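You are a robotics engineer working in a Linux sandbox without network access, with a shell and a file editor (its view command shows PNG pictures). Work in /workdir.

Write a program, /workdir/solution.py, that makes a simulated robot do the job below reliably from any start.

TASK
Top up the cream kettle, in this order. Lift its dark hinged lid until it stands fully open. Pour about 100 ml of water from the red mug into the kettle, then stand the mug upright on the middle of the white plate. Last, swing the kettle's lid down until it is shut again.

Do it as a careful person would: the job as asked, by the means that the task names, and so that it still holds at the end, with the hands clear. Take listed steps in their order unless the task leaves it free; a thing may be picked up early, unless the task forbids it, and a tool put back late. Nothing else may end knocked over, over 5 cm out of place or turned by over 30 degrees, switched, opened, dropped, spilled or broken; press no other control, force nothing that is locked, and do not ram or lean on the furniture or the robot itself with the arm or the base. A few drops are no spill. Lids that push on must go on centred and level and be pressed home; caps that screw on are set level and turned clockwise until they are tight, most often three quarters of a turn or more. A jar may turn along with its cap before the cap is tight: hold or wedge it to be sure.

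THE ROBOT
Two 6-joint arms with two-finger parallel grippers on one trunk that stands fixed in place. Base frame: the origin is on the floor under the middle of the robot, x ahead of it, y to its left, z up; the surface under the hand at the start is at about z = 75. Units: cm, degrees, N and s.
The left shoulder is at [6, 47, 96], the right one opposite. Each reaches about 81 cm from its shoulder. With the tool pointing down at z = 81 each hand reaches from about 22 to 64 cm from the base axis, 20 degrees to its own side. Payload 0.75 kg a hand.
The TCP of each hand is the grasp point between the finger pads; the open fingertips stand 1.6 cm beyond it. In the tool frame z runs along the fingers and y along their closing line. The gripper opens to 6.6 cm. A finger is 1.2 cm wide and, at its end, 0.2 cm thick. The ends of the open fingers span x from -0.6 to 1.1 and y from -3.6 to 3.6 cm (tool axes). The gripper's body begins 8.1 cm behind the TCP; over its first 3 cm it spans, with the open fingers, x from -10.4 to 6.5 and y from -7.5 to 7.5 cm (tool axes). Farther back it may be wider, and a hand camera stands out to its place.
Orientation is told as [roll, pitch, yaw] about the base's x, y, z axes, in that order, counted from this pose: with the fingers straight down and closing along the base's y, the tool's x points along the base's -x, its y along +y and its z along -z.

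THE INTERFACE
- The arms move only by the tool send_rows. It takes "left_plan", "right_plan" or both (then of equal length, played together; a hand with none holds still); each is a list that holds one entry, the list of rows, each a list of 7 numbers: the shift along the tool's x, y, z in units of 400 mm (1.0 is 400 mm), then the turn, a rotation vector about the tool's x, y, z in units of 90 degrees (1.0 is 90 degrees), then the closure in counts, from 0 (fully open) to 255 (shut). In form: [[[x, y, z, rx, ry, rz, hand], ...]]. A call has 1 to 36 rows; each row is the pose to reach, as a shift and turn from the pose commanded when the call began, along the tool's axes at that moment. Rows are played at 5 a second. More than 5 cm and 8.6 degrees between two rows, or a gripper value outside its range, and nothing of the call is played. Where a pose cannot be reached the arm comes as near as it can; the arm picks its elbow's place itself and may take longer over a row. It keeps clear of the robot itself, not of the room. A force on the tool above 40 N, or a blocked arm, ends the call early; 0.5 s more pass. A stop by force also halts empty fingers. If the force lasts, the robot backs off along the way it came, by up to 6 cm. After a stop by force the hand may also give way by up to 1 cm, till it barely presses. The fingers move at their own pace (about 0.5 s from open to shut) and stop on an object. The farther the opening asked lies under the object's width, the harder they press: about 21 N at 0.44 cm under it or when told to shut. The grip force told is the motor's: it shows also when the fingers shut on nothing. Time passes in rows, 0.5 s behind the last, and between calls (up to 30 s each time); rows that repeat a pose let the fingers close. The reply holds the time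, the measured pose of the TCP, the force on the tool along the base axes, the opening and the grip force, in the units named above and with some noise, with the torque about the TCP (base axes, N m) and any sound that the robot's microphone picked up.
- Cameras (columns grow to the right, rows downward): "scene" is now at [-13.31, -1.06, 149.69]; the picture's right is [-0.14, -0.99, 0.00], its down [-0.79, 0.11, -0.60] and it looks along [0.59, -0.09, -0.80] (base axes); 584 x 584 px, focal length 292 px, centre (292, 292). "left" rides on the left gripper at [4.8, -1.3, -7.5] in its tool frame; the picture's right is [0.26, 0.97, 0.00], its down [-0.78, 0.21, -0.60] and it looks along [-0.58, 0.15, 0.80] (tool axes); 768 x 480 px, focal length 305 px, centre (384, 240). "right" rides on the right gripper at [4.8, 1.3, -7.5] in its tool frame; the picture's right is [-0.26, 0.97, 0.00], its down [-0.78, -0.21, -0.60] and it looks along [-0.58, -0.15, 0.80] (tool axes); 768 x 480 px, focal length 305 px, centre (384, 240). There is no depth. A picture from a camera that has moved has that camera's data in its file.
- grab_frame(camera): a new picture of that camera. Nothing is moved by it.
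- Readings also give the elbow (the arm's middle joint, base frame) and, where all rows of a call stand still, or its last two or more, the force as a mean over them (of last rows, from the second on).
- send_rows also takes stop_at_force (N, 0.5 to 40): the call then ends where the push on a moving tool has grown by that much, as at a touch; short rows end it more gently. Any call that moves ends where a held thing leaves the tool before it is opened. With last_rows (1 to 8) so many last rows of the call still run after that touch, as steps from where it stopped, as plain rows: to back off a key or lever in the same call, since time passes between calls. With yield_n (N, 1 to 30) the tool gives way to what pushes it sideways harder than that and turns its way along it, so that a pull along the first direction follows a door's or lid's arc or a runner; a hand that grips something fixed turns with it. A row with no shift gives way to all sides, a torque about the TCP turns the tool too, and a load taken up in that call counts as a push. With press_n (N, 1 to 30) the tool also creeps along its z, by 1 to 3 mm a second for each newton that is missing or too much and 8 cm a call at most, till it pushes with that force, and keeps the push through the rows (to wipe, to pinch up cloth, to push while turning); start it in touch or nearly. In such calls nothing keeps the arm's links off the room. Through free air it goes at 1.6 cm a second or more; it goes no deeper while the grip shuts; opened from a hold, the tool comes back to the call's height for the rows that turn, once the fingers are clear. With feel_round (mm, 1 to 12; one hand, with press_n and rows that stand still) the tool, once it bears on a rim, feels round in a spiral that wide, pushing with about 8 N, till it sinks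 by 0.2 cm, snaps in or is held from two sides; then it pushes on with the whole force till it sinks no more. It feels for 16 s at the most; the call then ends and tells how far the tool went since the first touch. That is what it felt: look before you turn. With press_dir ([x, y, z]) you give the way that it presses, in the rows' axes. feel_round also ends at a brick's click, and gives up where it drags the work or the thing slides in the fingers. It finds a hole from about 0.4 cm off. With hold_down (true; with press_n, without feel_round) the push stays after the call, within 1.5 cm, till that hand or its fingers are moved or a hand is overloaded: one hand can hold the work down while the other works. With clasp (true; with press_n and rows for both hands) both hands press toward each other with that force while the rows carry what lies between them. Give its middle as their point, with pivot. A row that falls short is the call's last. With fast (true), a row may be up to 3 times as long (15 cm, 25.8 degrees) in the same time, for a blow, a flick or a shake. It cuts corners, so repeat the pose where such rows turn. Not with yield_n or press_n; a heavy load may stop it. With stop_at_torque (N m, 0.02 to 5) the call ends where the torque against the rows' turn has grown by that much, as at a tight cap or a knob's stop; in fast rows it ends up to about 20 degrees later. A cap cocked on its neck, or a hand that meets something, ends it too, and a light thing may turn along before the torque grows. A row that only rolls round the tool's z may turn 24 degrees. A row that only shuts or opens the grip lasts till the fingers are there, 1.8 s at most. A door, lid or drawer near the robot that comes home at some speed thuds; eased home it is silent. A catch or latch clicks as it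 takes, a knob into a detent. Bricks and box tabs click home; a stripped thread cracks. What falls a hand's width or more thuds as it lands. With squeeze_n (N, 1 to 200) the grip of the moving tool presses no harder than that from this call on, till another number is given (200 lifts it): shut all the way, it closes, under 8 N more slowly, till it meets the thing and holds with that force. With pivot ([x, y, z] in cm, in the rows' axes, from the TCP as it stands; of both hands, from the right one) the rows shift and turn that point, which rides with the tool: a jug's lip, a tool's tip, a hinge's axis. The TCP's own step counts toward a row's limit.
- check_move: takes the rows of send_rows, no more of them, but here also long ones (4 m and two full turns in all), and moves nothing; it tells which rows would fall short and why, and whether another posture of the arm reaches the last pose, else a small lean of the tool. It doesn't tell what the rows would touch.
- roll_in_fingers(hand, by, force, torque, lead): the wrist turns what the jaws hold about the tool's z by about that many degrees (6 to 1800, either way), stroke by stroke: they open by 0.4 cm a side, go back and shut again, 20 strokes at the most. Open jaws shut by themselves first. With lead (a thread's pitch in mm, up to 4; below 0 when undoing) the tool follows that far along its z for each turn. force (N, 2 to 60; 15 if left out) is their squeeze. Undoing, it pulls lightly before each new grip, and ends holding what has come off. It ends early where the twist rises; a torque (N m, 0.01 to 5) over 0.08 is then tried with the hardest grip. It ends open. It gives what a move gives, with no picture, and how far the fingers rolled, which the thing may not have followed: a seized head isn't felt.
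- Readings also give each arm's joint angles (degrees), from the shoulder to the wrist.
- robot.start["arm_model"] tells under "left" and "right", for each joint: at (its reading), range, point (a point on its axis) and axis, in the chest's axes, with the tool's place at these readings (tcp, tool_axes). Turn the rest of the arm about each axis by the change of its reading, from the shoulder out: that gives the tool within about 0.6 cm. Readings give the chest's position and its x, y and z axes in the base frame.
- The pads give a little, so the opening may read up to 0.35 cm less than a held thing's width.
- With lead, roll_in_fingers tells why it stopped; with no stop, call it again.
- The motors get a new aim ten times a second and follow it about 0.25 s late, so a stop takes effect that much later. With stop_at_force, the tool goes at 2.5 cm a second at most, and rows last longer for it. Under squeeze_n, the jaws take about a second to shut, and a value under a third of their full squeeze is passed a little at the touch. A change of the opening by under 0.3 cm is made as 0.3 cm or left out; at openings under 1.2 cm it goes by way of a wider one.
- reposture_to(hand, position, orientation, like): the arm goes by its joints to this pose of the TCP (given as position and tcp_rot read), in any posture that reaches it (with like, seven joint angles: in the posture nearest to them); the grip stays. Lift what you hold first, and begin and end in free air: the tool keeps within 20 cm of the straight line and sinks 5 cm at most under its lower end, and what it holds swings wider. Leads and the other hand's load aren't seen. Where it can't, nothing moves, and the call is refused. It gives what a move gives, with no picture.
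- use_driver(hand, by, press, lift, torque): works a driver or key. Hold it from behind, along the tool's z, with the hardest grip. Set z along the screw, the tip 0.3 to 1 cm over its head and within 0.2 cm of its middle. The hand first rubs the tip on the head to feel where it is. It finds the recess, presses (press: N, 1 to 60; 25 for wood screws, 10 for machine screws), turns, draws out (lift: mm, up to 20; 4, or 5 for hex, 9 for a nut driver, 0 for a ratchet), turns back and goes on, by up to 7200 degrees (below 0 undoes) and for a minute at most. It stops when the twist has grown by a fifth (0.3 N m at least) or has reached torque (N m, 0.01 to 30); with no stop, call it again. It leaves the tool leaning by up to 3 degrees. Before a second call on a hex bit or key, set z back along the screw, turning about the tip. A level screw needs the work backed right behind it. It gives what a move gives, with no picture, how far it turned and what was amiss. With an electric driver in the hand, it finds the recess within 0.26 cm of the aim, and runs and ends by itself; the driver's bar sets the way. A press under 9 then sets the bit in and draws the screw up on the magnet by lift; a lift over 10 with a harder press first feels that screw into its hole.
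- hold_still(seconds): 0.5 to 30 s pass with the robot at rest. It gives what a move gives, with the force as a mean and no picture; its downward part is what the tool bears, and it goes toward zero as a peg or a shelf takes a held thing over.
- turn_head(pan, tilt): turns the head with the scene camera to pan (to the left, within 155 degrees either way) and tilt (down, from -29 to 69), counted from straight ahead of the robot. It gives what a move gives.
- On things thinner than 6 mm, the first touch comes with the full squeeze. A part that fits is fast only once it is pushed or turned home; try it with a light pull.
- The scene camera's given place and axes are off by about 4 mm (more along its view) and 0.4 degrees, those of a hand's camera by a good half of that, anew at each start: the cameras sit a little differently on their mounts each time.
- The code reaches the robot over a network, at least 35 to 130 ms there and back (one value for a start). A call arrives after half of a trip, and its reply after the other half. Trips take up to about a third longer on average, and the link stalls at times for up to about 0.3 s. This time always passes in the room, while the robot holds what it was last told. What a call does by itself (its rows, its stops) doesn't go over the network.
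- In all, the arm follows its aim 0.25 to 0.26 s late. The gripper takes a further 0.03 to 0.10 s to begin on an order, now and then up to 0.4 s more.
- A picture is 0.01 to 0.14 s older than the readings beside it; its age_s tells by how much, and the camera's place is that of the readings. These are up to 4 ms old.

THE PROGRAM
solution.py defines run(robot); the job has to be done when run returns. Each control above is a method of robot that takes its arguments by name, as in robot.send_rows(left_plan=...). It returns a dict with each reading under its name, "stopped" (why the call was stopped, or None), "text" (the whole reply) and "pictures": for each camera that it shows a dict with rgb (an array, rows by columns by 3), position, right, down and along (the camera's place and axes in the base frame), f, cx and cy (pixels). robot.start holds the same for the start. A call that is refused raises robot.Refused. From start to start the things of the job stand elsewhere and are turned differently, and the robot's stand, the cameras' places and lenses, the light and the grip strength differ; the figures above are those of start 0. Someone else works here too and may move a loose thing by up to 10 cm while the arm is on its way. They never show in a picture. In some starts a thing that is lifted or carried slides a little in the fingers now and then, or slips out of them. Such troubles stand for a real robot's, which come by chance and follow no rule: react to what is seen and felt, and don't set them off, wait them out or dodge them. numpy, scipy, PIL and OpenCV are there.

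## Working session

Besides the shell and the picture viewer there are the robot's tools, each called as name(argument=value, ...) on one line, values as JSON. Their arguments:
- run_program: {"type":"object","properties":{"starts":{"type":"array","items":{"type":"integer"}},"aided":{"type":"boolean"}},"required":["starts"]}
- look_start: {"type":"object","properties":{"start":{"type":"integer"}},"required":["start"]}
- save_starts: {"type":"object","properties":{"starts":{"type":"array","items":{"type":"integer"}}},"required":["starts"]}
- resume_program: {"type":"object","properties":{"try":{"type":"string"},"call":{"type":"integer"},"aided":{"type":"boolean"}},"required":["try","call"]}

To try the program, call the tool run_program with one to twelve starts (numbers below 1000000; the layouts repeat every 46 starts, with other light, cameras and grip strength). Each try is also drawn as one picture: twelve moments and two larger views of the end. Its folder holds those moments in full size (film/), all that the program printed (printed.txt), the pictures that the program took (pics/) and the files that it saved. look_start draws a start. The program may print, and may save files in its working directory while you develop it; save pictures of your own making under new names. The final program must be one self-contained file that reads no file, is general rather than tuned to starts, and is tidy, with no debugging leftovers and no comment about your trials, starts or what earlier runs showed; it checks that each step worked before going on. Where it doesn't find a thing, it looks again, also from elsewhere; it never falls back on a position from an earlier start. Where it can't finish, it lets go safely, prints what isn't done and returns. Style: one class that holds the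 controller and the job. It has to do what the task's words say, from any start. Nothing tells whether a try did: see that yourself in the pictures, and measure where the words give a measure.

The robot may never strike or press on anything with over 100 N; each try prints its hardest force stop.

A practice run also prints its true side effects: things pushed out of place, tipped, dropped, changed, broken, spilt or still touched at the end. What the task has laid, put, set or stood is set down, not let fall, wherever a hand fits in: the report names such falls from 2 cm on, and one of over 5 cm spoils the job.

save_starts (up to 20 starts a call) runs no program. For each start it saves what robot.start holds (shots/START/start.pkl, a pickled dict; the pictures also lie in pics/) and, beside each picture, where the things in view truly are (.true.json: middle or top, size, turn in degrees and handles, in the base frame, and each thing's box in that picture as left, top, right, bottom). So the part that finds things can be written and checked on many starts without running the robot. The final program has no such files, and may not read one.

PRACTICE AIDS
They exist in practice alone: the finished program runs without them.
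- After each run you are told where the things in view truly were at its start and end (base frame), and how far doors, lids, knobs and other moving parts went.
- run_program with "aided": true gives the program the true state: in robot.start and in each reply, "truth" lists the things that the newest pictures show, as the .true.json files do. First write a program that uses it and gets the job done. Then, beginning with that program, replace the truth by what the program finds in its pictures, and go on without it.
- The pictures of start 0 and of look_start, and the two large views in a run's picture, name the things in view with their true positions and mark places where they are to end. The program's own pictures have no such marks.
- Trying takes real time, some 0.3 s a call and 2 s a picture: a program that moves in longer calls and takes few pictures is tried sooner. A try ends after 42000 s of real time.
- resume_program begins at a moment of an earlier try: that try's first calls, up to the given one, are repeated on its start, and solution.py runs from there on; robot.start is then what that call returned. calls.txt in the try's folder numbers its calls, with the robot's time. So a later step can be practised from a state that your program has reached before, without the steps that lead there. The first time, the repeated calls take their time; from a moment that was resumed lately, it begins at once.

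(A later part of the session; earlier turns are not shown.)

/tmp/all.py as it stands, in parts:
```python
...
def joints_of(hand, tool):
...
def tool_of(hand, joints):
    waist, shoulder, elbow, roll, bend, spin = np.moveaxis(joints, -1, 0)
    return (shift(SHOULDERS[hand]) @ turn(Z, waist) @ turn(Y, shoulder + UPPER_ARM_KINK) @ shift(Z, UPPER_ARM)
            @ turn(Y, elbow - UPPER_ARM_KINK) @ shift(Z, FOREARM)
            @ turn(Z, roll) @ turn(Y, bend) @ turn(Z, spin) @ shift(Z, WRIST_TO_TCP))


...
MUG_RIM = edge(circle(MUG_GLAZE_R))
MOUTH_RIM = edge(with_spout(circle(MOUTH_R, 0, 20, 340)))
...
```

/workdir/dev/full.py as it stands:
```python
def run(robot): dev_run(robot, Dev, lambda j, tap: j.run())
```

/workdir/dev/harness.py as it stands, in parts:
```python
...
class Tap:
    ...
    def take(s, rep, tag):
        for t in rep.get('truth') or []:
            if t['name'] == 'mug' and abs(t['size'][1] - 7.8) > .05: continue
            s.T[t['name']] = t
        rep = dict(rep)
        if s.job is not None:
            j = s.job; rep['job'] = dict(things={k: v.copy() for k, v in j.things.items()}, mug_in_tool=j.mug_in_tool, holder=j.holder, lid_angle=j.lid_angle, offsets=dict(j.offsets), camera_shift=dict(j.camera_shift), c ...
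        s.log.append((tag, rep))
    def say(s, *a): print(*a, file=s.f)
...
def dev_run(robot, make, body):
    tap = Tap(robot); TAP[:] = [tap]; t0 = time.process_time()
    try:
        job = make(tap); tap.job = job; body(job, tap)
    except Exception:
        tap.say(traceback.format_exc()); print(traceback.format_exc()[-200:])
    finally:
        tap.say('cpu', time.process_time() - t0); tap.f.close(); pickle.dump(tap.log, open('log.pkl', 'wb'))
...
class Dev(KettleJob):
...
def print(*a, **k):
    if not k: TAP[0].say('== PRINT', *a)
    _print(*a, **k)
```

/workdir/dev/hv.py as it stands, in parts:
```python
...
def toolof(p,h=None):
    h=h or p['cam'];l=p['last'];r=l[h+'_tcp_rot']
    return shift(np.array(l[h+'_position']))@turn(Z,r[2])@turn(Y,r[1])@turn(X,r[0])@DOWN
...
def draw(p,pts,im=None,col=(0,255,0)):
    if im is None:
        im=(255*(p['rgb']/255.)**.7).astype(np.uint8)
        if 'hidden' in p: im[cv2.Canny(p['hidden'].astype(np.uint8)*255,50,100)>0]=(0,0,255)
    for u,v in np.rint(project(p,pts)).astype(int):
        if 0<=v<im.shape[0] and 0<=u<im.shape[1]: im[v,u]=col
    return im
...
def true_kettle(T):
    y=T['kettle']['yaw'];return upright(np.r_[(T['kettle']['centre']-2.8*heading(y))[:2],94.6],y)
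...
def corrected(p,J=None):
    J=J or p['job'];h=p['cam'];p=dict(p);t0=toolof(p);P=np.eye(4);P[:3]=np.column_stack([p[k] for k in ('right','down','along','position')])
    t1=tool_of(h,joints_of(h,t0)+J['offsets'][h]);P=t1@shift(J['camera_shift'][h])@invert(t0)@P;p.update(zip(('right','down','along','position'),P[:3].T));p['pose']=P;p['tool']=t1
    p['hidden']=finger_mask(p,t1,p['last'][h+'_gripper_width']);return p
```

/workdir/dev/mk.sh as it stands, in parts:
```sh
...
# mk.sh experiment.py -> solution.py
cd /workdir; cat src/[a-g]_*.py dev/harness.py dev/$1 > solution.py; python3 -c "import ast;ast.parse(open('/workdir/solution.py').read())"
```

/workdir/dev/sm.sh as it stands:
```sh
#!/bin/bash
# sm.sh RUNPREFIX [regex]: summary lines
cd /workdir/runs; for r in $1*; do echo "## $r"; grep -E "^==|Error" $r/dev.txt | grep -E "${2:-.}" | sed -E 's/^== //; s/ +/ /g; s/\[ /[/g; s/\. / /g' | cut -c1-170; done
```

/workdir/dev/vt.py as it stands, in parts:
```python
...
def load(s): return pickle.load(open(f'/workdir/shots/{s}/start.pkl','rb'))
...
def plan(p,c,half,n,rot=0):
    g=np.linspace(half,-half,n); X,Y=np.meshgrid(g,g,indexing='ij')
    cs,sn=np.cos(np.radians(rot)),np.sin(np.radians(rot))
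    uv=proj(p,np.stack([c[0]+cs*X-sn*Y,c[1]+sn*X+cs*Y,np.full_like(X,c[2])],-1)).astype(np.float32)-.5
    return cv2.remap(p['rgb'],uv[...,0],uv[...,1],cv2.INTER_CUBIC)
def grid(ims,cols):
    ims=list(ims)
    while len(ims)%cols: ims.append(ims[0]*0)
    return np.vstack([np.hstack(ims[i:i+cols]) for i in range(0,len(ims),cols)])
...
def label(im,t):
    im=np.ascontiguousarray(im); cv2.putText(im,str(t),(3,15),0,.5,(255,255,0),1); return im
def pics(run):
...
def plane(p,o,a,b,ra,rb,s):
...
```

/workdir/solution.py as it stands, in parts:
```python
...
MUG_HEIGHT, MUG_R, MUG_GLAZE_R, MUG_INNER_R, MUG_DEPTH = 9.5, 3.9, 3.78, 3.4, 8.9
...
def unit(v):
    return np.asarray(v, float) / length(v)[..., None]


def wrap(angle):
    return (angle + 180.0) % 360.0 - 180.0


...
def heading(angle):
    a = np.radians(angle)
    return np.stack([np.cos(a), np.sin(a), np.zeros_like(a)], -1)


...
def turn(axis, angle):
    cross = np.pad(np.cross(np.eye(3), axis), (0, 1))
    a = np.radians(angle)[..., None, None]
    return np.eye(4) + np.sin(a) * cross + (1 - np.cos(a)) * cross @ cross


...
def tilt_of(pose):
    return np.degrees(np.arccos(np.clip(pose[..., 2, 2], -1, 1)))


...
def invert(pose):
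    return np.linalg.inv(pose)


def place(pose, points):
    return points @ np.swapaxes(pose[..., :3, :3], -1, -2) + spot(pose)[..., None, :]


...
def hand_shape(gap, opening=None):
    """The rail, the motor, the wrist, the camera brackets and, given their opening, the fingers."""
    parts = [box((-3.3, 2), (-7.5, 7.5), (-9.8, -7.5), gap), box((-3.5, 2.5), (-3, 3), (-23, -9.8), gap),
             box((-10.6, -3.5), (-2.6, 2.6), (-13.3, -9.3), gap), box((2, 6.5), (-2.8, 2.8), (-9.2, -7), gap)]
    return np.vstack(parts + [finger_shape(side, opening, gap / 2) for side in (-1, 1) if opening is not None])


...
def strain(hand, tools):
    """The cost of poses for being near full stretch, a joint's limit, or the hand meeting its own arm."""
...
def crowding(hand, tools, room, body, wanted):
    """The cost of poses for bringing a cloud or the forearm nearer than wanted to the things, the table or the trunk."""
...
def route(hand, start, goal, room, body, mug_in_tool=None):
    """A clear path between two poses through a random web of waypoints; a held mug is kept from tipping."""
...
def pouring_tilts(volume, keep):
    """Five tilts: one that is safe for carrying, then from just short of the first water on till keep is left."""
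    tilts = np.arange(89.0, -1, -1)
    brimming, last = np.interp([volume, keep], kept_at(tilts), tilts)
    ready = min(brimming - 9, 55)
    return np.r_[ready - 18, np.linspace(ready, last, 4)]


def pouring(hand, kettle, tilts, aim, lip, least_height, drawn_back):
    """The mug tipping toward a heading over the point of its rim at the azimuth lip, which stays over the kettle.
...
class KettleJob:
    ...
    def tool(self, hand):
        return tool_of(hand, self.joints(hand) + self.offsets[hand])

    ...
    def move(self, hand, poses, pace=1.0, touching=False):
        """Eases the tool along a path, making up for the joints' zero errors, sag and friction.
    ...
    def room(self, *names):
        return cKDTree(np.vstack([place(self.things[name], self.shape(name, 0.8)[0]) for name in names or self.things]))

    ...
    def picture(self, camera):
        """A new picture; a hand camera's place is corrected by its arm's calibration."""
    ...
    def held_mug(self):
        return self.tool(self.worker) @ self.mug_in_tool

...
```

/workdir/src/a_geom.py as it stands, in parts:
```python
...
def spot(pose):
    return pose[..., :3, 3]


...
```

```bash
cd /workdir; cat dev/vt.py dev/hv.py dev/lp.py
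```

```text
import pickle,json,cv2,numpy as np
def load(s): return pickle.load(open(f'/workdir/shots/{s}/start.pkl','rb'))
def truth(s):
    T={}
    for c in ['scene','left','right']:
        for t in json.load(open(f'/workdir/shots/{s}/pics/000_{c}.true.json'))['things']: T.setdefault(t['name'],t)
    return T
def proj(p,X):
    D=np.asarray(X,float)-p['position']; z=D@p['along']
    return np.stack([p['cx']+p['f']*(D@p['right'])/z,p['cy']+p['f']*(D@p['down'])/z],-1)
def plan(p,c,half,n,rot=0):
    g=np.linspace(half,-half,n); X,Y=np.meshgrid(g,g,indexing='ij')
    cs,sn=np.cos(np.radians(rot)),np.sin(np.radians(rot))
    uv=proj(p,np.stack([c[0]+cs*X-sn*Y,c[1]+sn*X+cs*Y,np.full_like(X,c[2])],-1)).astype(np.float32)-.5
    return cv2.remap(p['rgb'],uv[...,0],uv[...,1],cv2.INTER_CUBIC)
def grid(ims,cols):
    ims=list(ims)
    while len(ims)%cols: ims.append(ims[0]*0)
    return np.vstack([np.hstack(ims[i:i+cols]) for i in range(0,len(ims),cols)])
def out(im,name='a'): cv2.imwrite(f'/workdir/v/{name}.png',im[:,:,::-1])
def label(im,t):
    im=np.ascontiguousarray(im); cv2.putText(im,str(t),(3,15),0,.5,(255,255,0),1); return im
def pics(run):
    L=pickle.load(open(f'/workdir/runs/{run}/log.pkl','rb'));P=[];last=L[0][1];T={}
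    for i,(t,r) in enumerate(L):
        if 'left_position' in r: last=r
        for th in r.get('truth') or []:
            if th['name']=='mug' and th['size'][1]!=7.8: continue
            T[th['name']]=th
        if i:
            for c,p in r.get('pictures',{}).items(): P.append(dict(p,cam=c,tag=t,last=last,T=dict(T),job=r.get('job'),call=i))
    return P
def plane(p,o,a,b,ra,rb,s):
    A,B=np.meshgrid(np.arange(ra[0],ra[1],1/s),np.arange(rb[0],rb[1],1/s))
    uv=proj(p,o+A[...,None]*a+B[...,None]*b).astype(np.float32)-.5
    im=cv2.remap(p['rgb'],uv[...,0],uv[...,1],cv2.INTER_CUBIC)
    im=(255*(im/255.)**.55).astype(np.uint8)
    st=2 if s<40 else 1
    for x in range(int(ra[0]),int(ra[1]),st):
        cv2.putText(im,str(x),(int((x-ra[0])*s)-5,12),0,.4,(255,255,0),1)
        for y in range(int(rb[0]),int(rb[1]),st):
            cv2.circle(im,(int((x-ra[0])*s),int((y-rb[0])*s)),1,(255,0,0),-1)
            if x==int(ra[0]): cv2.putText(im,str(y),(2,int((y-rb[0])*s)+4),0,.4,(255,255,0),1)
    return im
import time,vt,sys,glob
_s=''.join(open(f).read() for f in sorted(glob.glob('/workdir/src/[a-g]_*.py')));open('/tmp/all.py','w').write(_s);exec(compile(_s,'/tmp/all.py','exec'))
np.set_printoptions(precision=2,suppress=True,linewidth=200)
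def toolof(p,h=None):
    h=h or p['cam'];l=p['last'];r=l[h+'_tcp_rot']
    return shift(np.array(l[h+'_position']))@turn(Z,r[2])@turn(Y,r[1])@turn(X,r[0])@DOWN
def prep(p):
    p['hidden']=finger_mask(p,toolof(p),p['last'][p['cam']+'_gripper_width']);return p
def draw(p,pts,im=None,col=(0,255,0)):
    if im is None:
        im=(255*(p['rgb']/255.)**.7).astype(np.uint8)
        if 'hidden' in p: im[cv2.Canny(p['hidden'].astype(np.uint8)*255,50,100)>0]=(0,0,255)
    for u,v in np.rint(project(p,pts)).astype(int):
        if 0<=v<im.shape[0] and 0<=u<im.shape[1]: im[v,u]=col
    return im
def true_mug(T): return upright(np.r_[(T['mug']['centre']-1.9*heading(T['mug']['yaw']))[:2],T['mug']['centre'][2]+4.75],T['mug']['yaw'])
def true_kettle(T):
    y=T['kettle']['yaw'];return upright(np.r_[(T['kettle']['centre']-2.8*heading(y))[:2],94.6],y)
def true_plate(T): return shift(np.r_[T['side plate']['centre'][:2],77.2])
def corrected(p,J=None):
    J=J or p['job'];h=p['cam'];p=dict(p);t0=toolof(p);P=np.eye(4);P[:3]=np.column_stack([p[k] for k in ('right','down','along','position')])
    t1=tool_of(h,joints_of(h,t0)+J['offsets'][h]);P=t1@shift(J['camera_shift'][h])@invert(t0)@P;p.update(zip(('right','down','along','position'),P[:3].T));p['pose']=P;p['tool']=t1
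    p['hidden']=finger_mask(p,t1,p['last'][h+'_gripper_width']);return p
import sys;from vt import *
# lp.py run cols scale idx...
L=pickle.load(open(f'/workdir/runs/{sys.argv[1]}/log.pkl','rb'))
P=[(c,p) for t,r in L[1:] for c,p in r.get('pictures',{}).items()]
print([(i,c) for i,(c,p) in enumerate(P)])
sc=float(sys.argv[3]);ims=[]
for i in (map(int,sys.argv[4:]) if sys.argv[4:] else range(len(P))):
    im=P[i][1]['rgb']
    if P[i][0]=='scene': im=cv2.resize(im[110:350,60:444],None,fx=2,fy=2,interpolation=cv2.INTER_CUBIC)
    ims.append(label(cv2.resize(im,None,fx=sc,fy=sc,interpolation=cv2.INTER_AREA),i))
out(grid(ims,int(sys.argv[2])))
```

```bash
cd /workdir && dev/sm.sh 022_start3/ ; dev/sm.sh 022_start7; ls runs/022_start3; cat runs/022_start3/printed.txt
```

```text
## 022_start3/calls.txt
## 022_start3/dev.txt
## 022_start3/film
## 022_start3/film.png
## 022_start3/log.pkl
## 022_start3/pics
## 022_start3/printed.txt
## 022_start3/solution.py
## 022_start7
survey lid 0.0 kettle [54 19.1 94.6] 110 q0.72 mug [31.5 2.5 84.5] 148 q0.82 plate [30.5 -27.9 77.2] 0 q0.99
plan free the lid 2.3 left
CAL left [1.55 -0.16 -0.02 -1.94 0.49 -0.33] [0.28 -0.01 -0.12]
plan swing the lid 0.2 [20 20 0.] left swing_by_knob
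plan pour 2.9 0 left
gauge 143 [4.9 4.8 4.84 4.82]
plan pour 2.9
hold -1.6 [-12.7 -2.1] w 0.42 tilt 2.6 sh 0.94 3 err [0.5 0.2 0.2]
plan pour 2.8 [350 285 12.5 0 ]
hold -1.5 [-13.9 -2.9] w 0.42 tilt 27.6 sh 0.95 29 err [0.2 0.7 0.1]
confirm kettle [0 0.]
hold -1.9 [-4.3 -4 ] w 0.42 tilt 51.6 sh 0.61 47 err [0.9 0.7 0.6]
hold -1.5 [-14.6 -3.3] w 0.42 tilt 68.9 sh 0.82 71 err [0.2 0.6 -0 ]
hold -1.5 [-13.2 -2.6] w 0.42 tilt 0.7 sh 0.93 1 err [0.5 0.2 0.1]
gauge 40 [7.82 7.64 7.74 7.78]
PRINT poured about 103 ml
CAL right [-1.16 -0.4 0.03 3.28 0.05 -2.12] [0.08 0.1 0.23]
plan carry the mug 0.3
hold -1.8 [1.3 -1.8] w 0.48 tilt 2.6 sh 0.99 2 err [-0.2 0.5 0.5]
hold -1.7 [0.3 -1.6] w 0.48 tilt 0.4 sh 0.99 1 err [0.1 0.6 0.3]
confirm plate [0 0.02]
survey lid 82.0 kettle [53.8 19 94.6] 112 q0.75 mug [32.1 -27.6 85.3] 162 q0.54 plate [30.6 -28 77.2] 0 q0.84
PRINT trouble: the plate isn't as it should be
survey lid 82.0 kettle [53.8 19 94.6] 112 q0.75 mug [32 -27.7 85.3] 158 q0.55 plate [30.6 -27.9 77.2] 0 q0.84
PRINT trouble: the plate isn't as it should be
survey lid 82.0 kettle [53.8 19 94.6] 112 q0.75 mug [31.9 -27.7 85.3] 160 q0.57 plate [30.6 -27.9 77.2] 0 q0.84
plan carry the mug 0.1
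hold -1.7 [-1.3 -0.2] w 0.39 tilt 1.4 sh 0.95 1 err [0.3 0.4 0.1]
hold -1.7 [-1.5 -0.5] w 0.39 tilt 0.9 sh 0.93 2 err [0.1 0.4 0.1]
confirm plate [0.04 0.04]
survey lid 82.0 kettle [53.8 19 94.6] 112 q0.75 mug [31.4 -27.8 85.3] 158 q0.58 plate [30.7 -28 77.2] 0 q0.84
plan swing the lid 0.2 [10 20 0.] left swing_by_knob
confirm kettle [0 0.]
plan press the lid home 0.9 left
PRINT done
calls.txt
dev.txt
film
film.png
log.pkl
pics
printed.txt
solution.py
poured about 98 ml
trouble: the left arm has no clear way
trouble: the left arm has no clear way
trouble: the left arm has no clear way
trouble: the left arm has no clear way
trouble: the left arm has no clear way
trouble: the left arm has no clear way
trouble: the left arm has no clear way
trouble: the left arm has no clear way
trouble: the left arm has no clear way
trouble: the left arm has no clear way
trouble: the left arm has no clear way
trouble: the left arm has no clear way
not done: shut the lidgrep: 022_start3/calls.txt/dev.txt: Not a directory
grep: 022_start3/dev.txt/dev.txt: Not a directory
grep: 022_start3/film/dev.txt: No such file or directory
grep: 022_start3/film.png/dev.txt: Not a directory
grep: 022_start3/log.pkl/dev.txt: Not a directory
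grep: 022_start3/pics/dev.txt: No such file or directory
grep: 022_start3/printed.txt/dev.txt: Not a directory
grep: 022_start3/solution.py/dev.txt: Not a directory
```

```bash
cd /workdir && grep -n -E "tip|put_back" runs/022_start3/dev.txt | cut -c1-250 | head -40; cd dev; python3 -c "
import pickle
L=pickle.load(open('/workdir/runs/022_start3/log.pkl','rb'))
names=set()
for t,r in L:
    for x in r.get('truth') or []: names.add(x['name'])
print(names)
for t,r in L:
    if t.endswith('tip'):
        print(r['text'][-600:]); print(r.get('truth'))
"; ls /workdir/runs/022_start3/film
```

```text
185:146 tip>travel>move l t 450.7 [ 31.6  12.  110.6] e [-0.3 -0.6  0.2] F [  2  -2 -12] w 0.48 | lid 82.0 K [50.1,12.7,84.8] 145.0 0 M [27.8,12.4,107.2] 118.0 2 
186:147 tip>travel>move l t 456.5 [ 38.   19.7 107.8] e [  2.4 -10.9   5.2] F [ 0 -2  1] w 0.48 | lid 82.0 K [50.1,12.7,84.8] 145.0 0 M [35.8,16.8,104.6] 172.0 2 
187:148 tip>travel>move l t 462.4 [ 38.6  27.3 104.9] e [ 3.  -3.3  2.4] F [ 2 -3  2] w 0.48 | lid 82.0 K [50.1,12.7,84.8] 145.0 0 M [40.0,23.7,102.0] -135.0 2 
188:149 tip>travel>move l t 468.2 [ 35.9  30.3 102.4] e [ 0.3 -0.3 -0.1] F [0 0 0] w 0.48 | lid 82.0 K [50.1,12.7,84.8] 145.0 0 M [40.0,29.0,99.6] -82.0 2 
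189:150 tip>travel>move l t 471.0 [ 39.6  23.6 107.4] e [ 0.4 -0.3 -1.1] F [-14  13 -13] w 0.48 | lid 82.0 K [50.1,12.7,84.8] 145.0 0 M [43.5,22.3,104.4] -84.0 2 
190:151 tip>travel>move l t 477.2 [ 49.7  26.9 109.8] e [-6.6 11.9 -2.7] F [-13   9  -9] w 0.48 | lid 82.0 K [50.1,12.7,84.8] 145.0 0 M [51.0,23.7,106.2] -141.0 14 
191:152 tip>travel>move l t 483.4 [ 57.4  21.9 111.6] e [ 1.   6.9 -0.9] F [-8  6 -5] w 0.48 | lid 82.0 K [50.1,12.7,84.8] 145.0 0 M [56.0,20.1,107.1] 160.0 25 
192:153 tip>travel>move l t 489.7 [ 56.9  14.9 111.4] e [ 0.6 -0.1 -1. ] F [-12   7  -8] w 0.48 | lid 82.0 K [50.1,12.7,84.8] 145.0 0 M [55.1,16.1,106.4] 103.0 29 
195:155 tip>confirm>confirm PIC 39 scene
197:156 pour>tip>move l t 496.4 [ 60.6  11.  112.5] e [ 0.7 -0.2 -2. ] F [ 18 -14   4] w 0.48 | lid 82.0 K [50.1,12.7,84.8] 145.0 0 M [60.3,11.9,107.1] 100.0 47 
200:158 pour>tip>move l t 500.2 [ 60.6  11.3 113.5] e [ 0.6 -0.  -0.9] F [ 19 -15   1] w 0.48 | lid 82.0 K [50.1,12.7,84.8] 145.0 0 M [60.3,12.1,108.1] 101.0 47 
201:159 pour>tip>move l t 506.1 [ 59.2  11.2 114.3] e [ 2.1 -0.1 -2.5] F [ 20 -17   1] w 0.48 | lid 82.0 K [50.1,12.7,84.8] 145.0 0 M [60.1,12.0,109.1] 98.0 60 
202:160 pour>tip>move l t 511.9 [ 57.4  11.3 115.4] e [ 0.2  0.  -1.4] F [ 17 -12  -3] w 0.48 | lid 82.0 K [50.1,12.7,84.8] 145.0 0 M [59.6,11.9,110.9] 94.0 75 
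205:162 pour>tip>move l t 514.5 [ 57.5  11.5 116. ] e [ 0.4  0.2 -0.8] F [10 -9 -5] w 0.48 | lid 81.9 K [50.1,12.7,84.8] 145.0 0 M [59.8,12.0,111.6] 94.0 77 
206:163 pour>tip l t 518.1 [ 57.5  11.5 116. ] e [ 0.4  0.2 -0.8] F [10 -9 -4] w 0.48 | lid 81.9 K [50.1,12.7,84.8] 145.0 0 M [59.8,12.0,111.6] 94.0 77 
207:164 pour>put_back>move l t 525.8 [ 56.6  15.  111.7] e [ 0.3  0.1 -0.7] F [ 23 -15   6] w 0.48 | lid 81.9 K [50.1,12.7,84.8] 145.0 0 M [54.8,16.0,106.6] 104.0 29 
214:171 put_back>see_hold>see_hold PIC 42 left
219:175 put_back>set_down>move l t 574.5 [32.6  1.8 83.2] e [ 0.7 -0.2  0.8] F [-1  3 12] w 0.48 | lid 81.9 K [50.1,12.7,84.8] 145.0 0 M [28.8,1.7,79.8] 122.0 1 
{'kettle', 'mug', 'chocolate-smeared mug', 'kitchen scale', 'kettle lid', 'lid', 'choc spread jar', 'teaspoon', 'kitchen scale tare button', 'salt drum lid', 'salt drum', 'steel mixing bowl', 'wooden spoon', 'dial', 'side plate', 'kitchen timer', 'checked tea towel', 'kettle switch'}

left_gripper_width: 0.48
left_grip_force: 31.2
left_joint angles: [41.1, 16.1, 0.0, 83.8, -99.3, 21.1, 29.4]
left_elbow: [16.6, 37.8, 123.2]
right_position: [34.92, -56.51, 114.89]
right_tcp_rot: [2.4, -1.3, -19.3]
right_force: [-8.0, 3.7, -8.3]
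right_mean force: [-8.64, 3.97, -8.89]
right_moment: [-0.19, -0.31, -0.03]
right_gripper_width: 3.19
right_grip_force: 0.0
right_joint angles: [-19.9, -9.0, 0.0, 83.0, 2.5, 104.8, 0.1]
right_elbow: [7.11, -47.4, 126.58]
chest position: [0.01, 0.0, 96.0]
chest axes: [[1.0, 0.0, -0.0001], [0.0, 1.0, 0.0], [0.0001, 0.0, 1.0]]
head pan, tilt: [-6.2, 54.2]
[{'name': 'kettle lid', 'centre': [48.3, 13.9, 100.6], 'handles': [[46.6, 15.2, 102.6]], 'moves': 'turns', 'axis': [-0.58, -0.81, 0.0], 'pivot': [47.7, 14.5, 94.9], 'now': 81.9, 'shut_open': [0.0, 82.0]}, {'name': 'mug', 'centre': [59.8, 12.0, 111.6], 'size': [11.6, 7.8, 9.5], 'yaw': 94.0, 'tilt': 77, 'foot_top_z': [105.4, 117.9], 'handles': [[58.7, 17.2, 110.4]]}, {'name': 'kettle', 'centre': [50.1, 12.7, 84.8], 'size': [21.9, 15.6, 19.6], 'yaw': 145.0, 'tilt': 0, 'foot_top_z': [75.0, 94.6], 'handles': [[42.5, 18.2, 86.3]]}, {'name': 'side plate', 'centre': [30.0, -34.0, 76.1], 'size': [20.0, 20.0, 2.2], 'yaw': 94.0, 'tilt': 0, 'foot_top_z': [75.0, 77.2]}, {'name': 'lid', 'centre': [57.0, 32.0, 85.3], 'size': [7.4, 7.3, 2.0], 'yaw': -80.0, 'tilt': 0, 'foot_top_z': [84.3, 86.3]}, {'name': 'mug', 'centre': [73.9, 6.3, 79.8], 'size': [11.0, 8.4, 9.7], 'yaw': -20.0, 'tilt': 0, 'foot_top_z': [75.0, 84.7], 'handles': [[78.8, 4.5, 80.7]]}, {'name': 'choc spread jar', 'centre': [57.0, 32.0, 80.5], 'size': [7.8, 7.8, 11.0], 'yaw': -80.0, 'tilt': 0, 'foot_top_z': [75.0, 86.0]}]
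00_0s.png
01_17s.png
02_64s.png
03_94s.png
04_130s.png
05_187s.png
06_254s.png
07_358s.png
08_451s.png
09_549s.png
10_715s.png
11_764s.png
```

View /workdir/runs/022_start3/film.png

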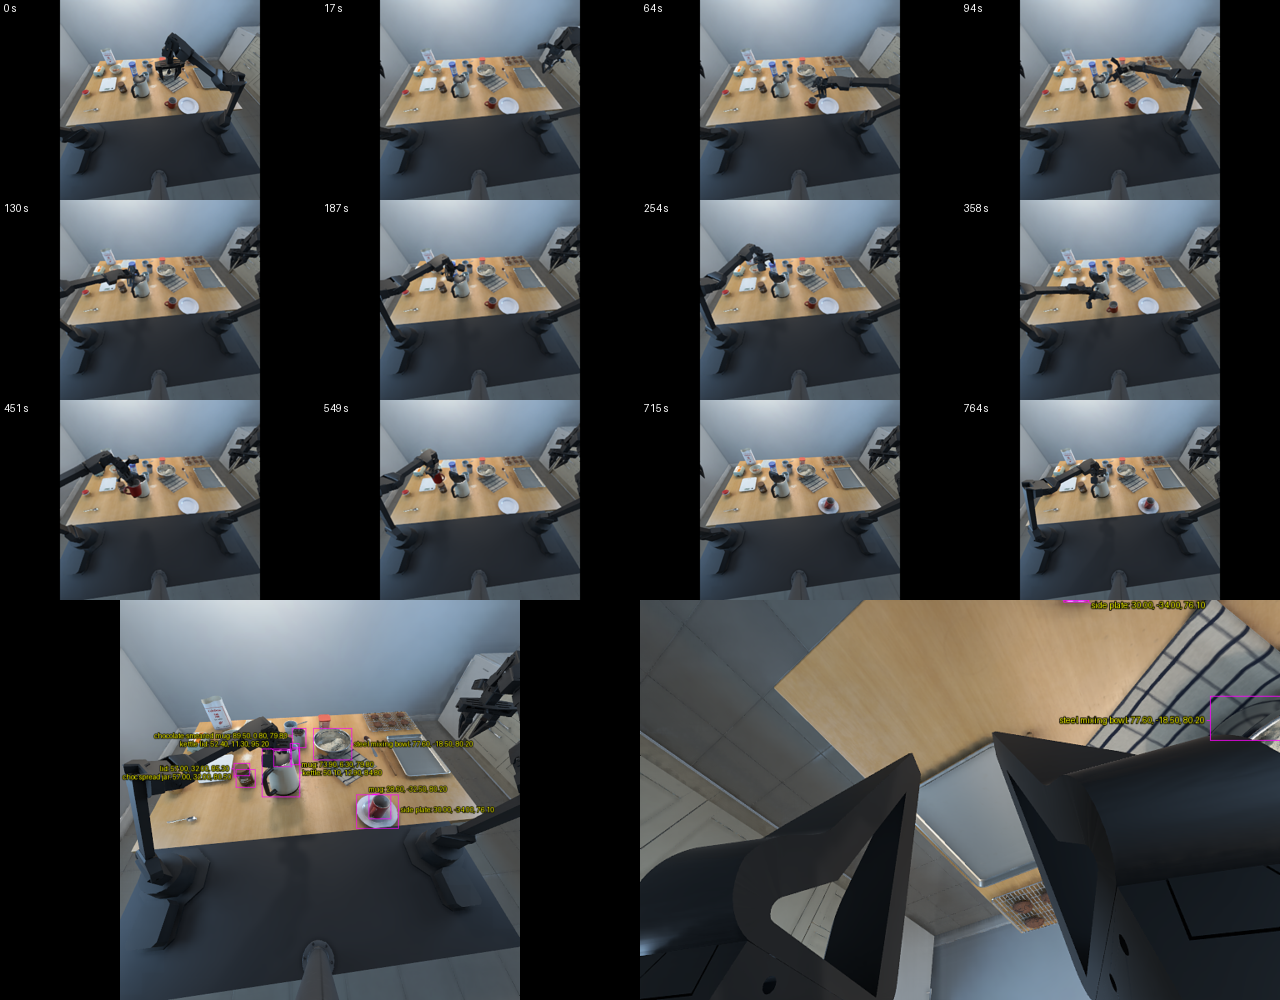

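```bash
cd /workdir && grep -n PIC runs/022_start3/dev.txt | sed -n '36,80p' | cut -d: -f2 | tr '\n' ';'; cd dev; python3 lp.py 022_start3 3 0.6 38 40 41 | tail -c 100
```

```text
132 gauge>inspect>locate PIC 35 left;136 pick_up>reach>locate PIC 36 left;145 check_hold>see_hold>see_hold PIC 37 left;154 check_hold>see_hold>see_hold PIC 38 left;155 tip>confirm>confirm PIC 39 scene;157 check_hold>see_hold>see_hold PIC 40 left;161 check_hold>see_hold>see_hold PIC 41 left;171 put_back>see_hold>see_hold PIC 42 left;178 gauge>inspect>visit PIC 43 left;183 gauge>inspect>locate PIC 44 left;187 gauge>inspect>locate PIC 45 left;190 gauge>inspect>locate PIC 46 left;194 gauge>inspect>locate PIC 47 left;195 stand_mug_on_plate>inspect>visit PIC 48 right;200 stand_mug_on_plate>inspect>locate PIC 49 right;201 carry>inspect>visit PIC 50 right;203 carry>inspect>locate PIC 51 right;205 pick_up>reach>locate PIC 52 right;213 check_hold>see_hold>see_hold PIC 53 right;216 check_hold>see_hold>see_hold PIC 54 right;217 carry>confirm>confirm PIC 55 scene;224 stand_mug_on_plate>survey>survey PIC 56 scene;225 swing_lid>inspect>visit PIC 57 left;229 swing_lid>inspect>locate PIC 58 left;232 reach>confirm>confirm PIC 59 scene;244 swing_lid>inspect>visit PIC 60 left;4, 'right'), (55, 'scene'), (56, 'scene'), (57, 'left'), (58, 'left'), (59, 'scene'), (60, 'left')]
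```

View /workdir/v/a.png

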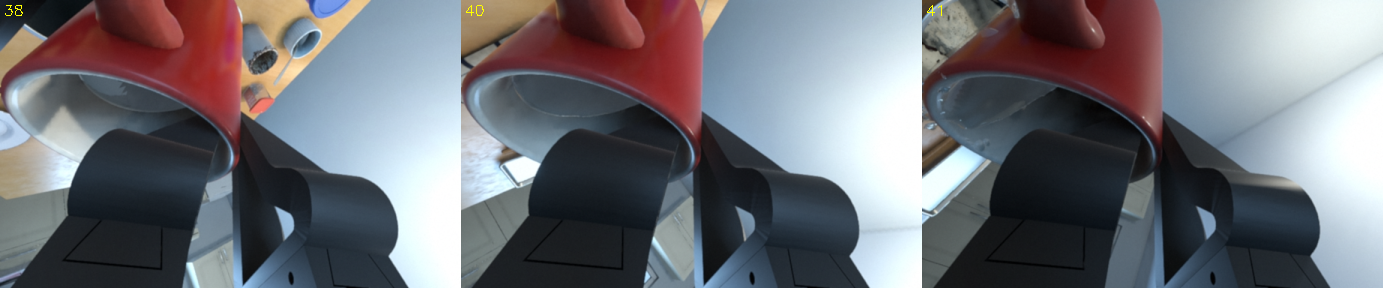

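```bash
cd /workdir/dev; cat > q10.py <<'E'
from hv import *
ims=[]
for run in sys.argv[1:]:
    P=vt.pics(run);S=[p for p in P if p['cam']=='scene']
    k=true_kettle(P[-1]['T'])
    a=S[0];b=[p for p in S if 'survey' in p['tag']][1]
    c=spot(k)*[1,1,0]+75*Z
    A=vt.plan(a,c,25,400);B=vt.plan(b,c,25,400)
    ims+=[vt.label(A,run),B,np.clip(128+4*(B.astype(int)-A),0,255).astype(np.uint8)]
vt.out(vt.grid(ims,3))
E
python3 q10.py 022_start3 022_start21 022_start7
```

```text
(no output)
```

View /workdir/v/a.png

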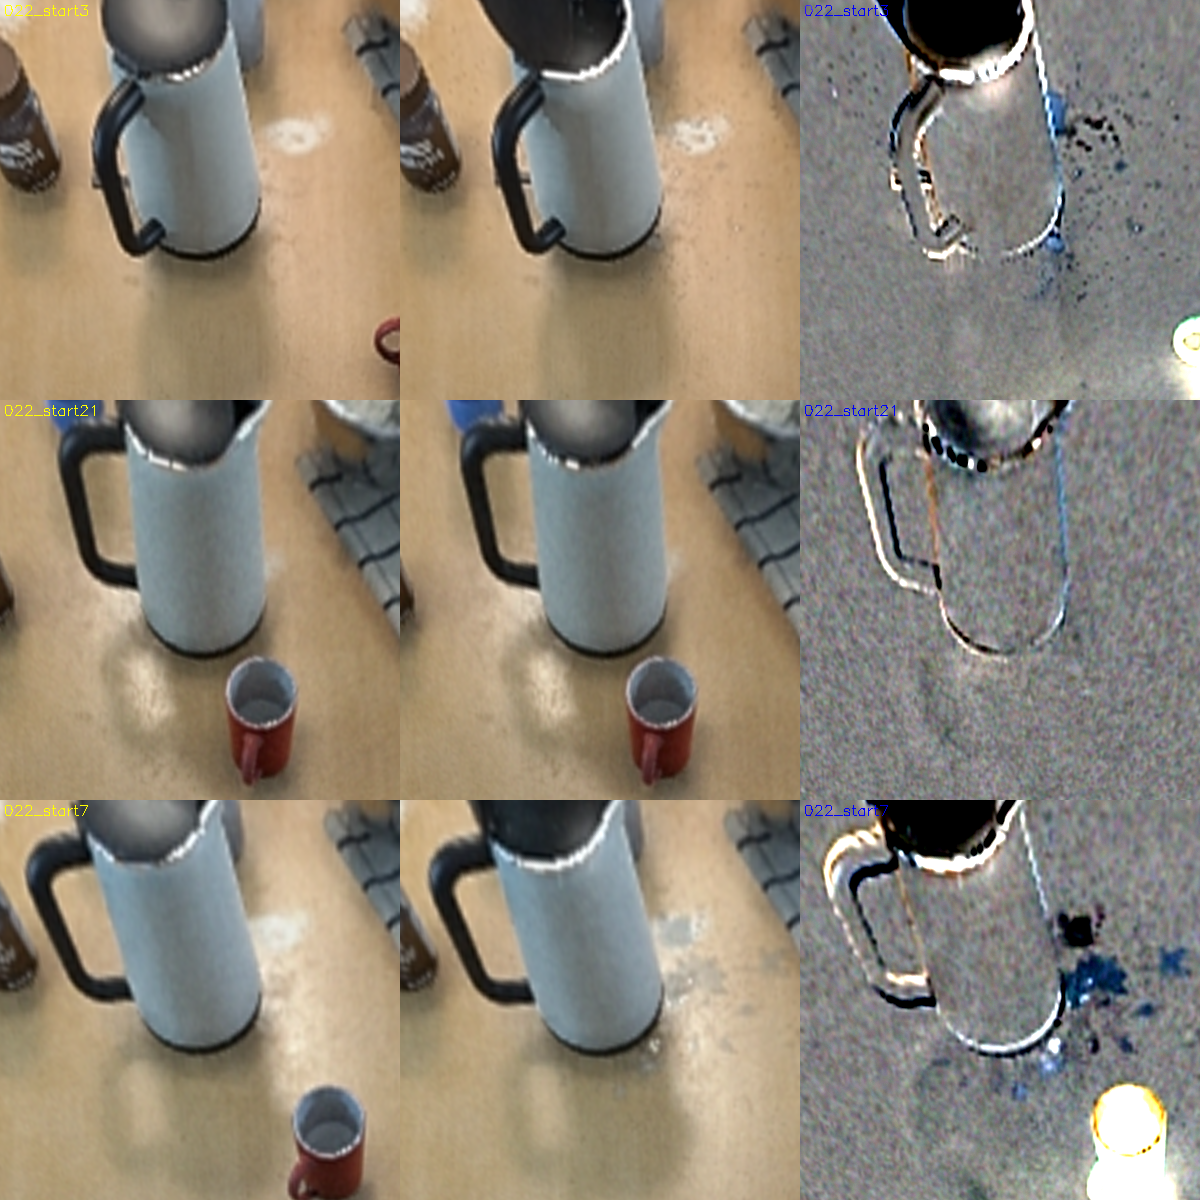

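```bash
cd /workdir/dev; sed -n '150,160p' ../runs/022_start3/calls.txt | cut -c1-150; cat > res.py <<'E'
# res.py RUN CALL body.py : builds solution.py that resumes with the job state of that call
import sys,pickle,glob,base64,numpy as np
run,call,body=sys.argv[1],int(sys.argv[2]),sys.argv[3]
L=pickle.load(open(f'/workdir/runs/{run}/log.pkl','rb'))
J=dict(L[call][1]['job']);N=L[min(call+1,len(L)-1)][1]['job']
for k in ('commanded','things','mug_in_tool','lid_angle','offsets','camera_shift','calibrated'): J[k]=N[k]
J.pop('holder')
op={'left':6.6,'right':6.6};worker=None
for t,r in L[1:call+1]:
    for h in op:
        if h+'_plan' in r['args']: op[h]=6.6*(1-r['args'][h+'_plan'][0][-1][6]/255);worker=h
J['opening']=op;J['worker']=worker
T={}
for t,r in L[:call+1]:
    for x in r.get('truth') or []:
        if x['name']=='mug' and x['size'][1]!=7.8: continue
        T[x['name']]=x
last=[r for t,r in L[:call+1] if 'left_position' in r][-1]
R={k:v for k,v in last.items() if k not in('pictures','job','args','truth')}
def lit(v):
    if isinstance(v,np.ndarray): return f'np.array({v.tolist()})'
    if isinstance(v,dict): return '{'+','.join(f'{k!r}:{lit(x)}' for k,x in v.items())+'}'
    if isinstance(v,np.floating): return repr(float(v))
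    return repr(v)
src=''.join(open(f).read() for f in sorted(glob.glob('/workdir/src/[a-g]_*.py'))+['harness.py','full.py',body])
src+=f'''
STATE={lit(J)}
def _make(tap):
    tap.T={{**{T!r},**tap.T}}
    tap.start={{**{lit(R)},**tap.start}}
    j=Dev(tap);j.__dict__.update(STATE);return j
def run(robot): dev_run(robot,_make,body)
'''
open('/workdir/solution.py','w').write(src);compile(src,'s','exec')
E
grep -E "^==" ../runs/022_start3/dev.txt | grep -E "plan pour|gauge"
cat > r1.py <<'E'

def body(j, tap):
    kettle = j.things['kettle']; way = WAY
    tilts = pouring_tilts(VOL, VOL - 100)
    mugs = pouring('left', kettle, np.interp(np.arange(33) / 8, range(5), tilts), *way)
    cam = invert(j.tool('right')) @ j.picture('right')['pose']
    target = spot(kettle) + 7 * Z
    eye = target + 20 * heading(-95) + 3 * Z
    best = None
    for roll in range(0, 360, 15):
        a = unit(target - eye); r = unit(np.cross(a, Z)); d = np.cross(a, r)
        P = np.eye(4); P[:3] = np.column_stack([r, d, a, eye]); T = P @ turn(Z, roll) @ turn(X, -15) @ invert(cam)
        c = strain('right', T) + abs(wrap(roll)) / 200 + crowding('right', T[None], j.room(), hand_shape(2.0, 6.6), 5)[0]
        if best is None or c < best[0]: best = c, T
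    tap.say('== view', best[0])
    j.opening['right'] = 6.6
    for leg in route('right', j.tool('right'), best[1], j.room(), hand_shape(2.0, 6.6)): j.move('right', leg[1:])
    j.move('left', mugs[:9] @ invert(j.mug_in_tool), 0.2); j.move('left', mugs[8:9] @ invert(j.mug_in_tool), 0.1)
    j.picture('right')
    for i in range(9, 33, 2):
        j.move('left', mugs[i:i + 2] @ invert(j.mug_in_tool), 0.16, touching=True)
        j.picture('right')
        tap.say('== lip', (place(invert(kettle) @ j.held_mug(), MUG_R * heading(np.array([way[1]]))))[0], tilt_of(j.held_mug()))
    j.picture('right')
E
```

```text
150 471.0 s send_rows
151 477.2 s send_rows
152 483.4 s send_rows
153 489.7 s send_rows
154 489.8 s grab_frame
155 489.9 s grab_frame
156 496.4 s send_rows
157 496.5 s grab_frame
158 500.2 s send_rows
159 506.1 s send_rows
160 511.9 s send_rows
== plan pour 5.5 2 left
== gauge 140 [5.02 4.88 4.78 4.94]
== plan pour 3.6
== plan pour 6.0 [40.  75.  15.5  6. ]
== gauge 43 [7.92 7.58 7.54 7.8 ]
```

```bash
cd /workdir/dev; echo "WAY=[40,75,15.5,6];VOL=140" >> r1.py; python3 res.py 022_start3 155 r1.py
```

```text
(no output)
```

resume_program(try="022_start3", call=155, aided=true)

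```text
start 3: the program ran to its end; ended at 529 s after 30 calls; force stops 0; side effects: mug tipped; spilled 12 ml or g; mug is still touched; something was spilt; picture: runs/023_start3/film.png
truly, at the start (base frame, cm): kettle lid middle [52.4, 11.2, 94.9], turned to -0.0 degrees (shut 0.0, open 82.0); mug middle [32.0, -16.0, 79.7], turned 93.0 degrees; kettle middle [50.1, 12.8, 84.8], turned 146.0 degrees; side plate middle [30.0, -34.0, 76.1], turned 94.0 degrees; teaspoon middle [35.0, 60.0, 75.7], turned -90.0 degrees
truly, at the end (base frame, cm): kettle lid middle [48.3, 13.9, 100.6], turned to 81.9 degrees (shut 0.0, open 82.0); mug middle [59.6, 11.8, 111.1], turned 93.0 degrees; kettle middle [50.1, 12.7, 84.8], turned 145.0 degrees; side plate middle [30.0, -34.0, 76.1], turned 94.0 degrees; kettle switch middle [53.8, 22.0, 77.2], turned to 0.0 degrees (shut 0.0, open 14.0); mug middle [73.9, 6.3, 79.8], turned -20.0 degrees; lid middle [57.0, 32.0, 85.3], turned -80.0 degrees; choc spread jar middle [57.0, 32.0, 80.5], turned -80.0 degrees; steel mixing bowl middle [77.6, -18.5, 80.2], turned -90.0 degrees; checked tea towel middle [67.9, -25.7, 75.2], its own corners [[62.0, -44.5, 75.1], [61.9, -44.4, 75.3], [87.4, -28.5, 75.3], [87.5, -28.6, 75.1]], 51% lying open; salt drum middle [81.4, 20.5, 84.0], turned -65.0 degrees; chocolate-smeared mug middle [89.5, 0.8, 79.8], turned -39.0 degrees
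truly, parts that move: kettle lid turns from 0 (shut) to 82 (open) degrees: -0 at the start, -0 to 82 on the way, 81.9 at the end; dial turns from 0 (shut) to 355 (open) degrees: 0 at the start, 0 to 0 on the way, 0 at the end; kettle switch turns from 0 (shut) to 14 (open) degrees: -0 at the start, -0 to -0 on the way, 0 at the end
```

```bash
cd /workdir/dev; grep -E "^==|Error" ../runs/023_start3/dev.txt; cat > q11.py <<'E'
from hv import *
P=vt.pics(sys.argv[1]);ims=[]
for p in P[1:]:
    k=true_kettle(p['T']);o=spot(k)
    im=vt.plane(p,o,-heading(float(sys.argv[2])),-Z,(-9,11),(-24,4),13)
    ims.append(vt.label(im,p['T']['mug']['tilt']))
vt.out(vt.grid(ims[4:],5))
E
python3 q11.py 023_start3 185
```

```text
== view 0.0
== lip [-1.81 -0.64 13.62] 47.82078686318892
== lip [-1.77 -0.73 13.61] 50.997353817978436
== lip [-1.8  -0.82 13.6 ] 53.27712830226912
== lip [-1.84 -0.75 13.67] 55.65241002068637
== lip [-1.87 -0.81 13.76] 58.192125762862325
== lip [-1.86 -0.72 13.7 ] 60.60844385302944
== lip [-1.88 -0.68 13.8 ] 62.9979979589458
== lip [-1.83 -0.71 13.9 ] 65.75839440625069
== lip [-1.79 -0.61 13.91] 68.11677313921375
== lip [-1.85 -0.64 13.94] 70.39884137120656
== lip [-1.7  -0.74 14.1 ] 72.86788304541811
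== lip [-1.76 -0.69 14.11] 75.41425726543878
```

View /workdir/v/a.png

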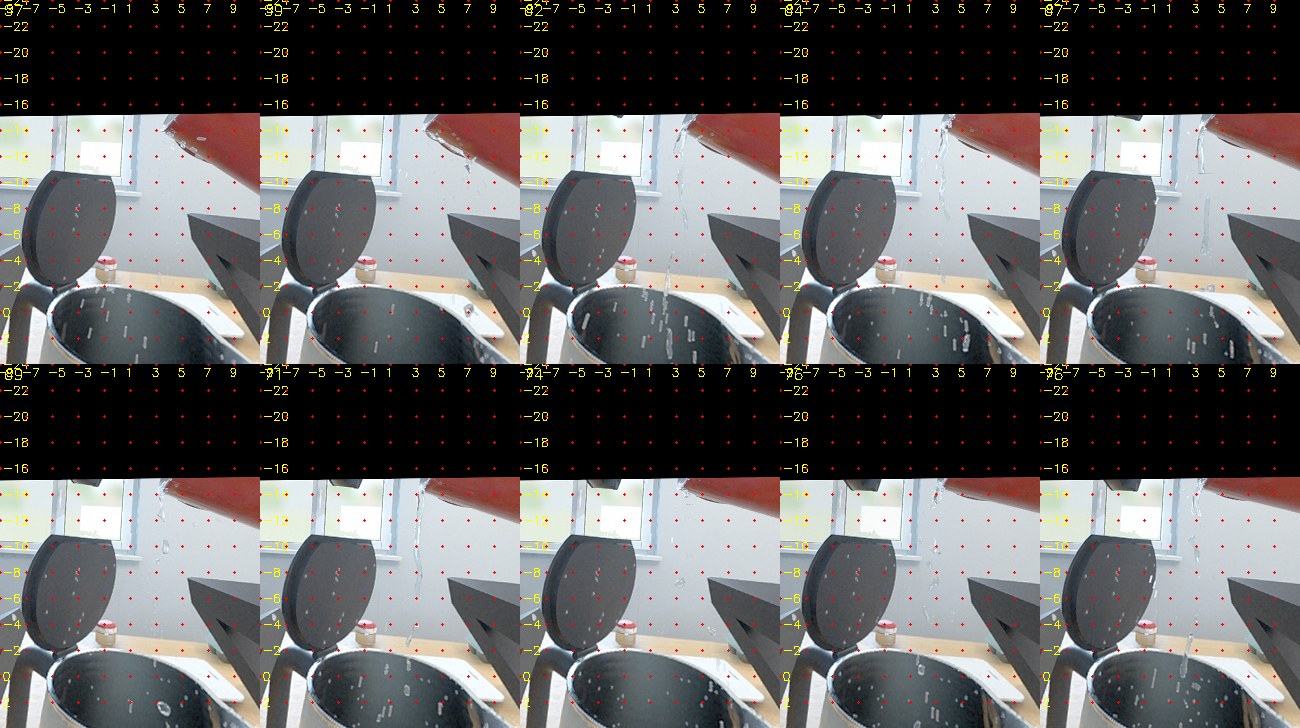

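```bash
cd /workdir/dev; cat > q11.py <<'E'
from hv import *
P=vt.pics(sys.argv[1]);ims=[]
for i in map(int,sys.argv[3:]):
    p=corrected(P[i]);k=true_kettle(p['T']);o=spot(k)
    p['rgb']=draw(p,place(k,MOUTH_RIM[:,:3]),p['rgb'].copy())
    J=p['job'];m=tool_of('left',joints_of('left',toolof(p,'left'))+J['offsets']['left'])@J['mug_in_tool']
    draw(p,place(m,MUG_RIM[:,:3]),p['rgb'])
    print((place(m,np.array([[1.9,0,-4.75]]))[0]-p['T']['mug']['centre']).round(1),spot(J['things']['kettle'])-o)
    im=vt.plane(p,o,-heading(float(sys.argv[2])),-Z,(-7,11),(-18,5),24)
    ims.append(vt.label(im,p['T']['mug']['tilt']))
vt.out(vt.grid(ims,3))
E
python3 q11.py 023_start3 185 4 5 6 7 8 11
```

```text
[-0.5  0.2 -0.4] [-0.47 -0.22 -0.12]
[-0.5  0.1 -0.5] [-0.47 -0.22 -0.12]
[-0.5  0.1 -0.4] [-0.47 -0.22 -0.12]
[-0.5  0.2 -0.4] [-0.47 -0.22 -0.12]
[-0.5  0.1 -0.4] [-0.47 -0.22 -0.12]
[-0.4  0.2 -0.4] [-0.47 -0.22 -0.12]
```

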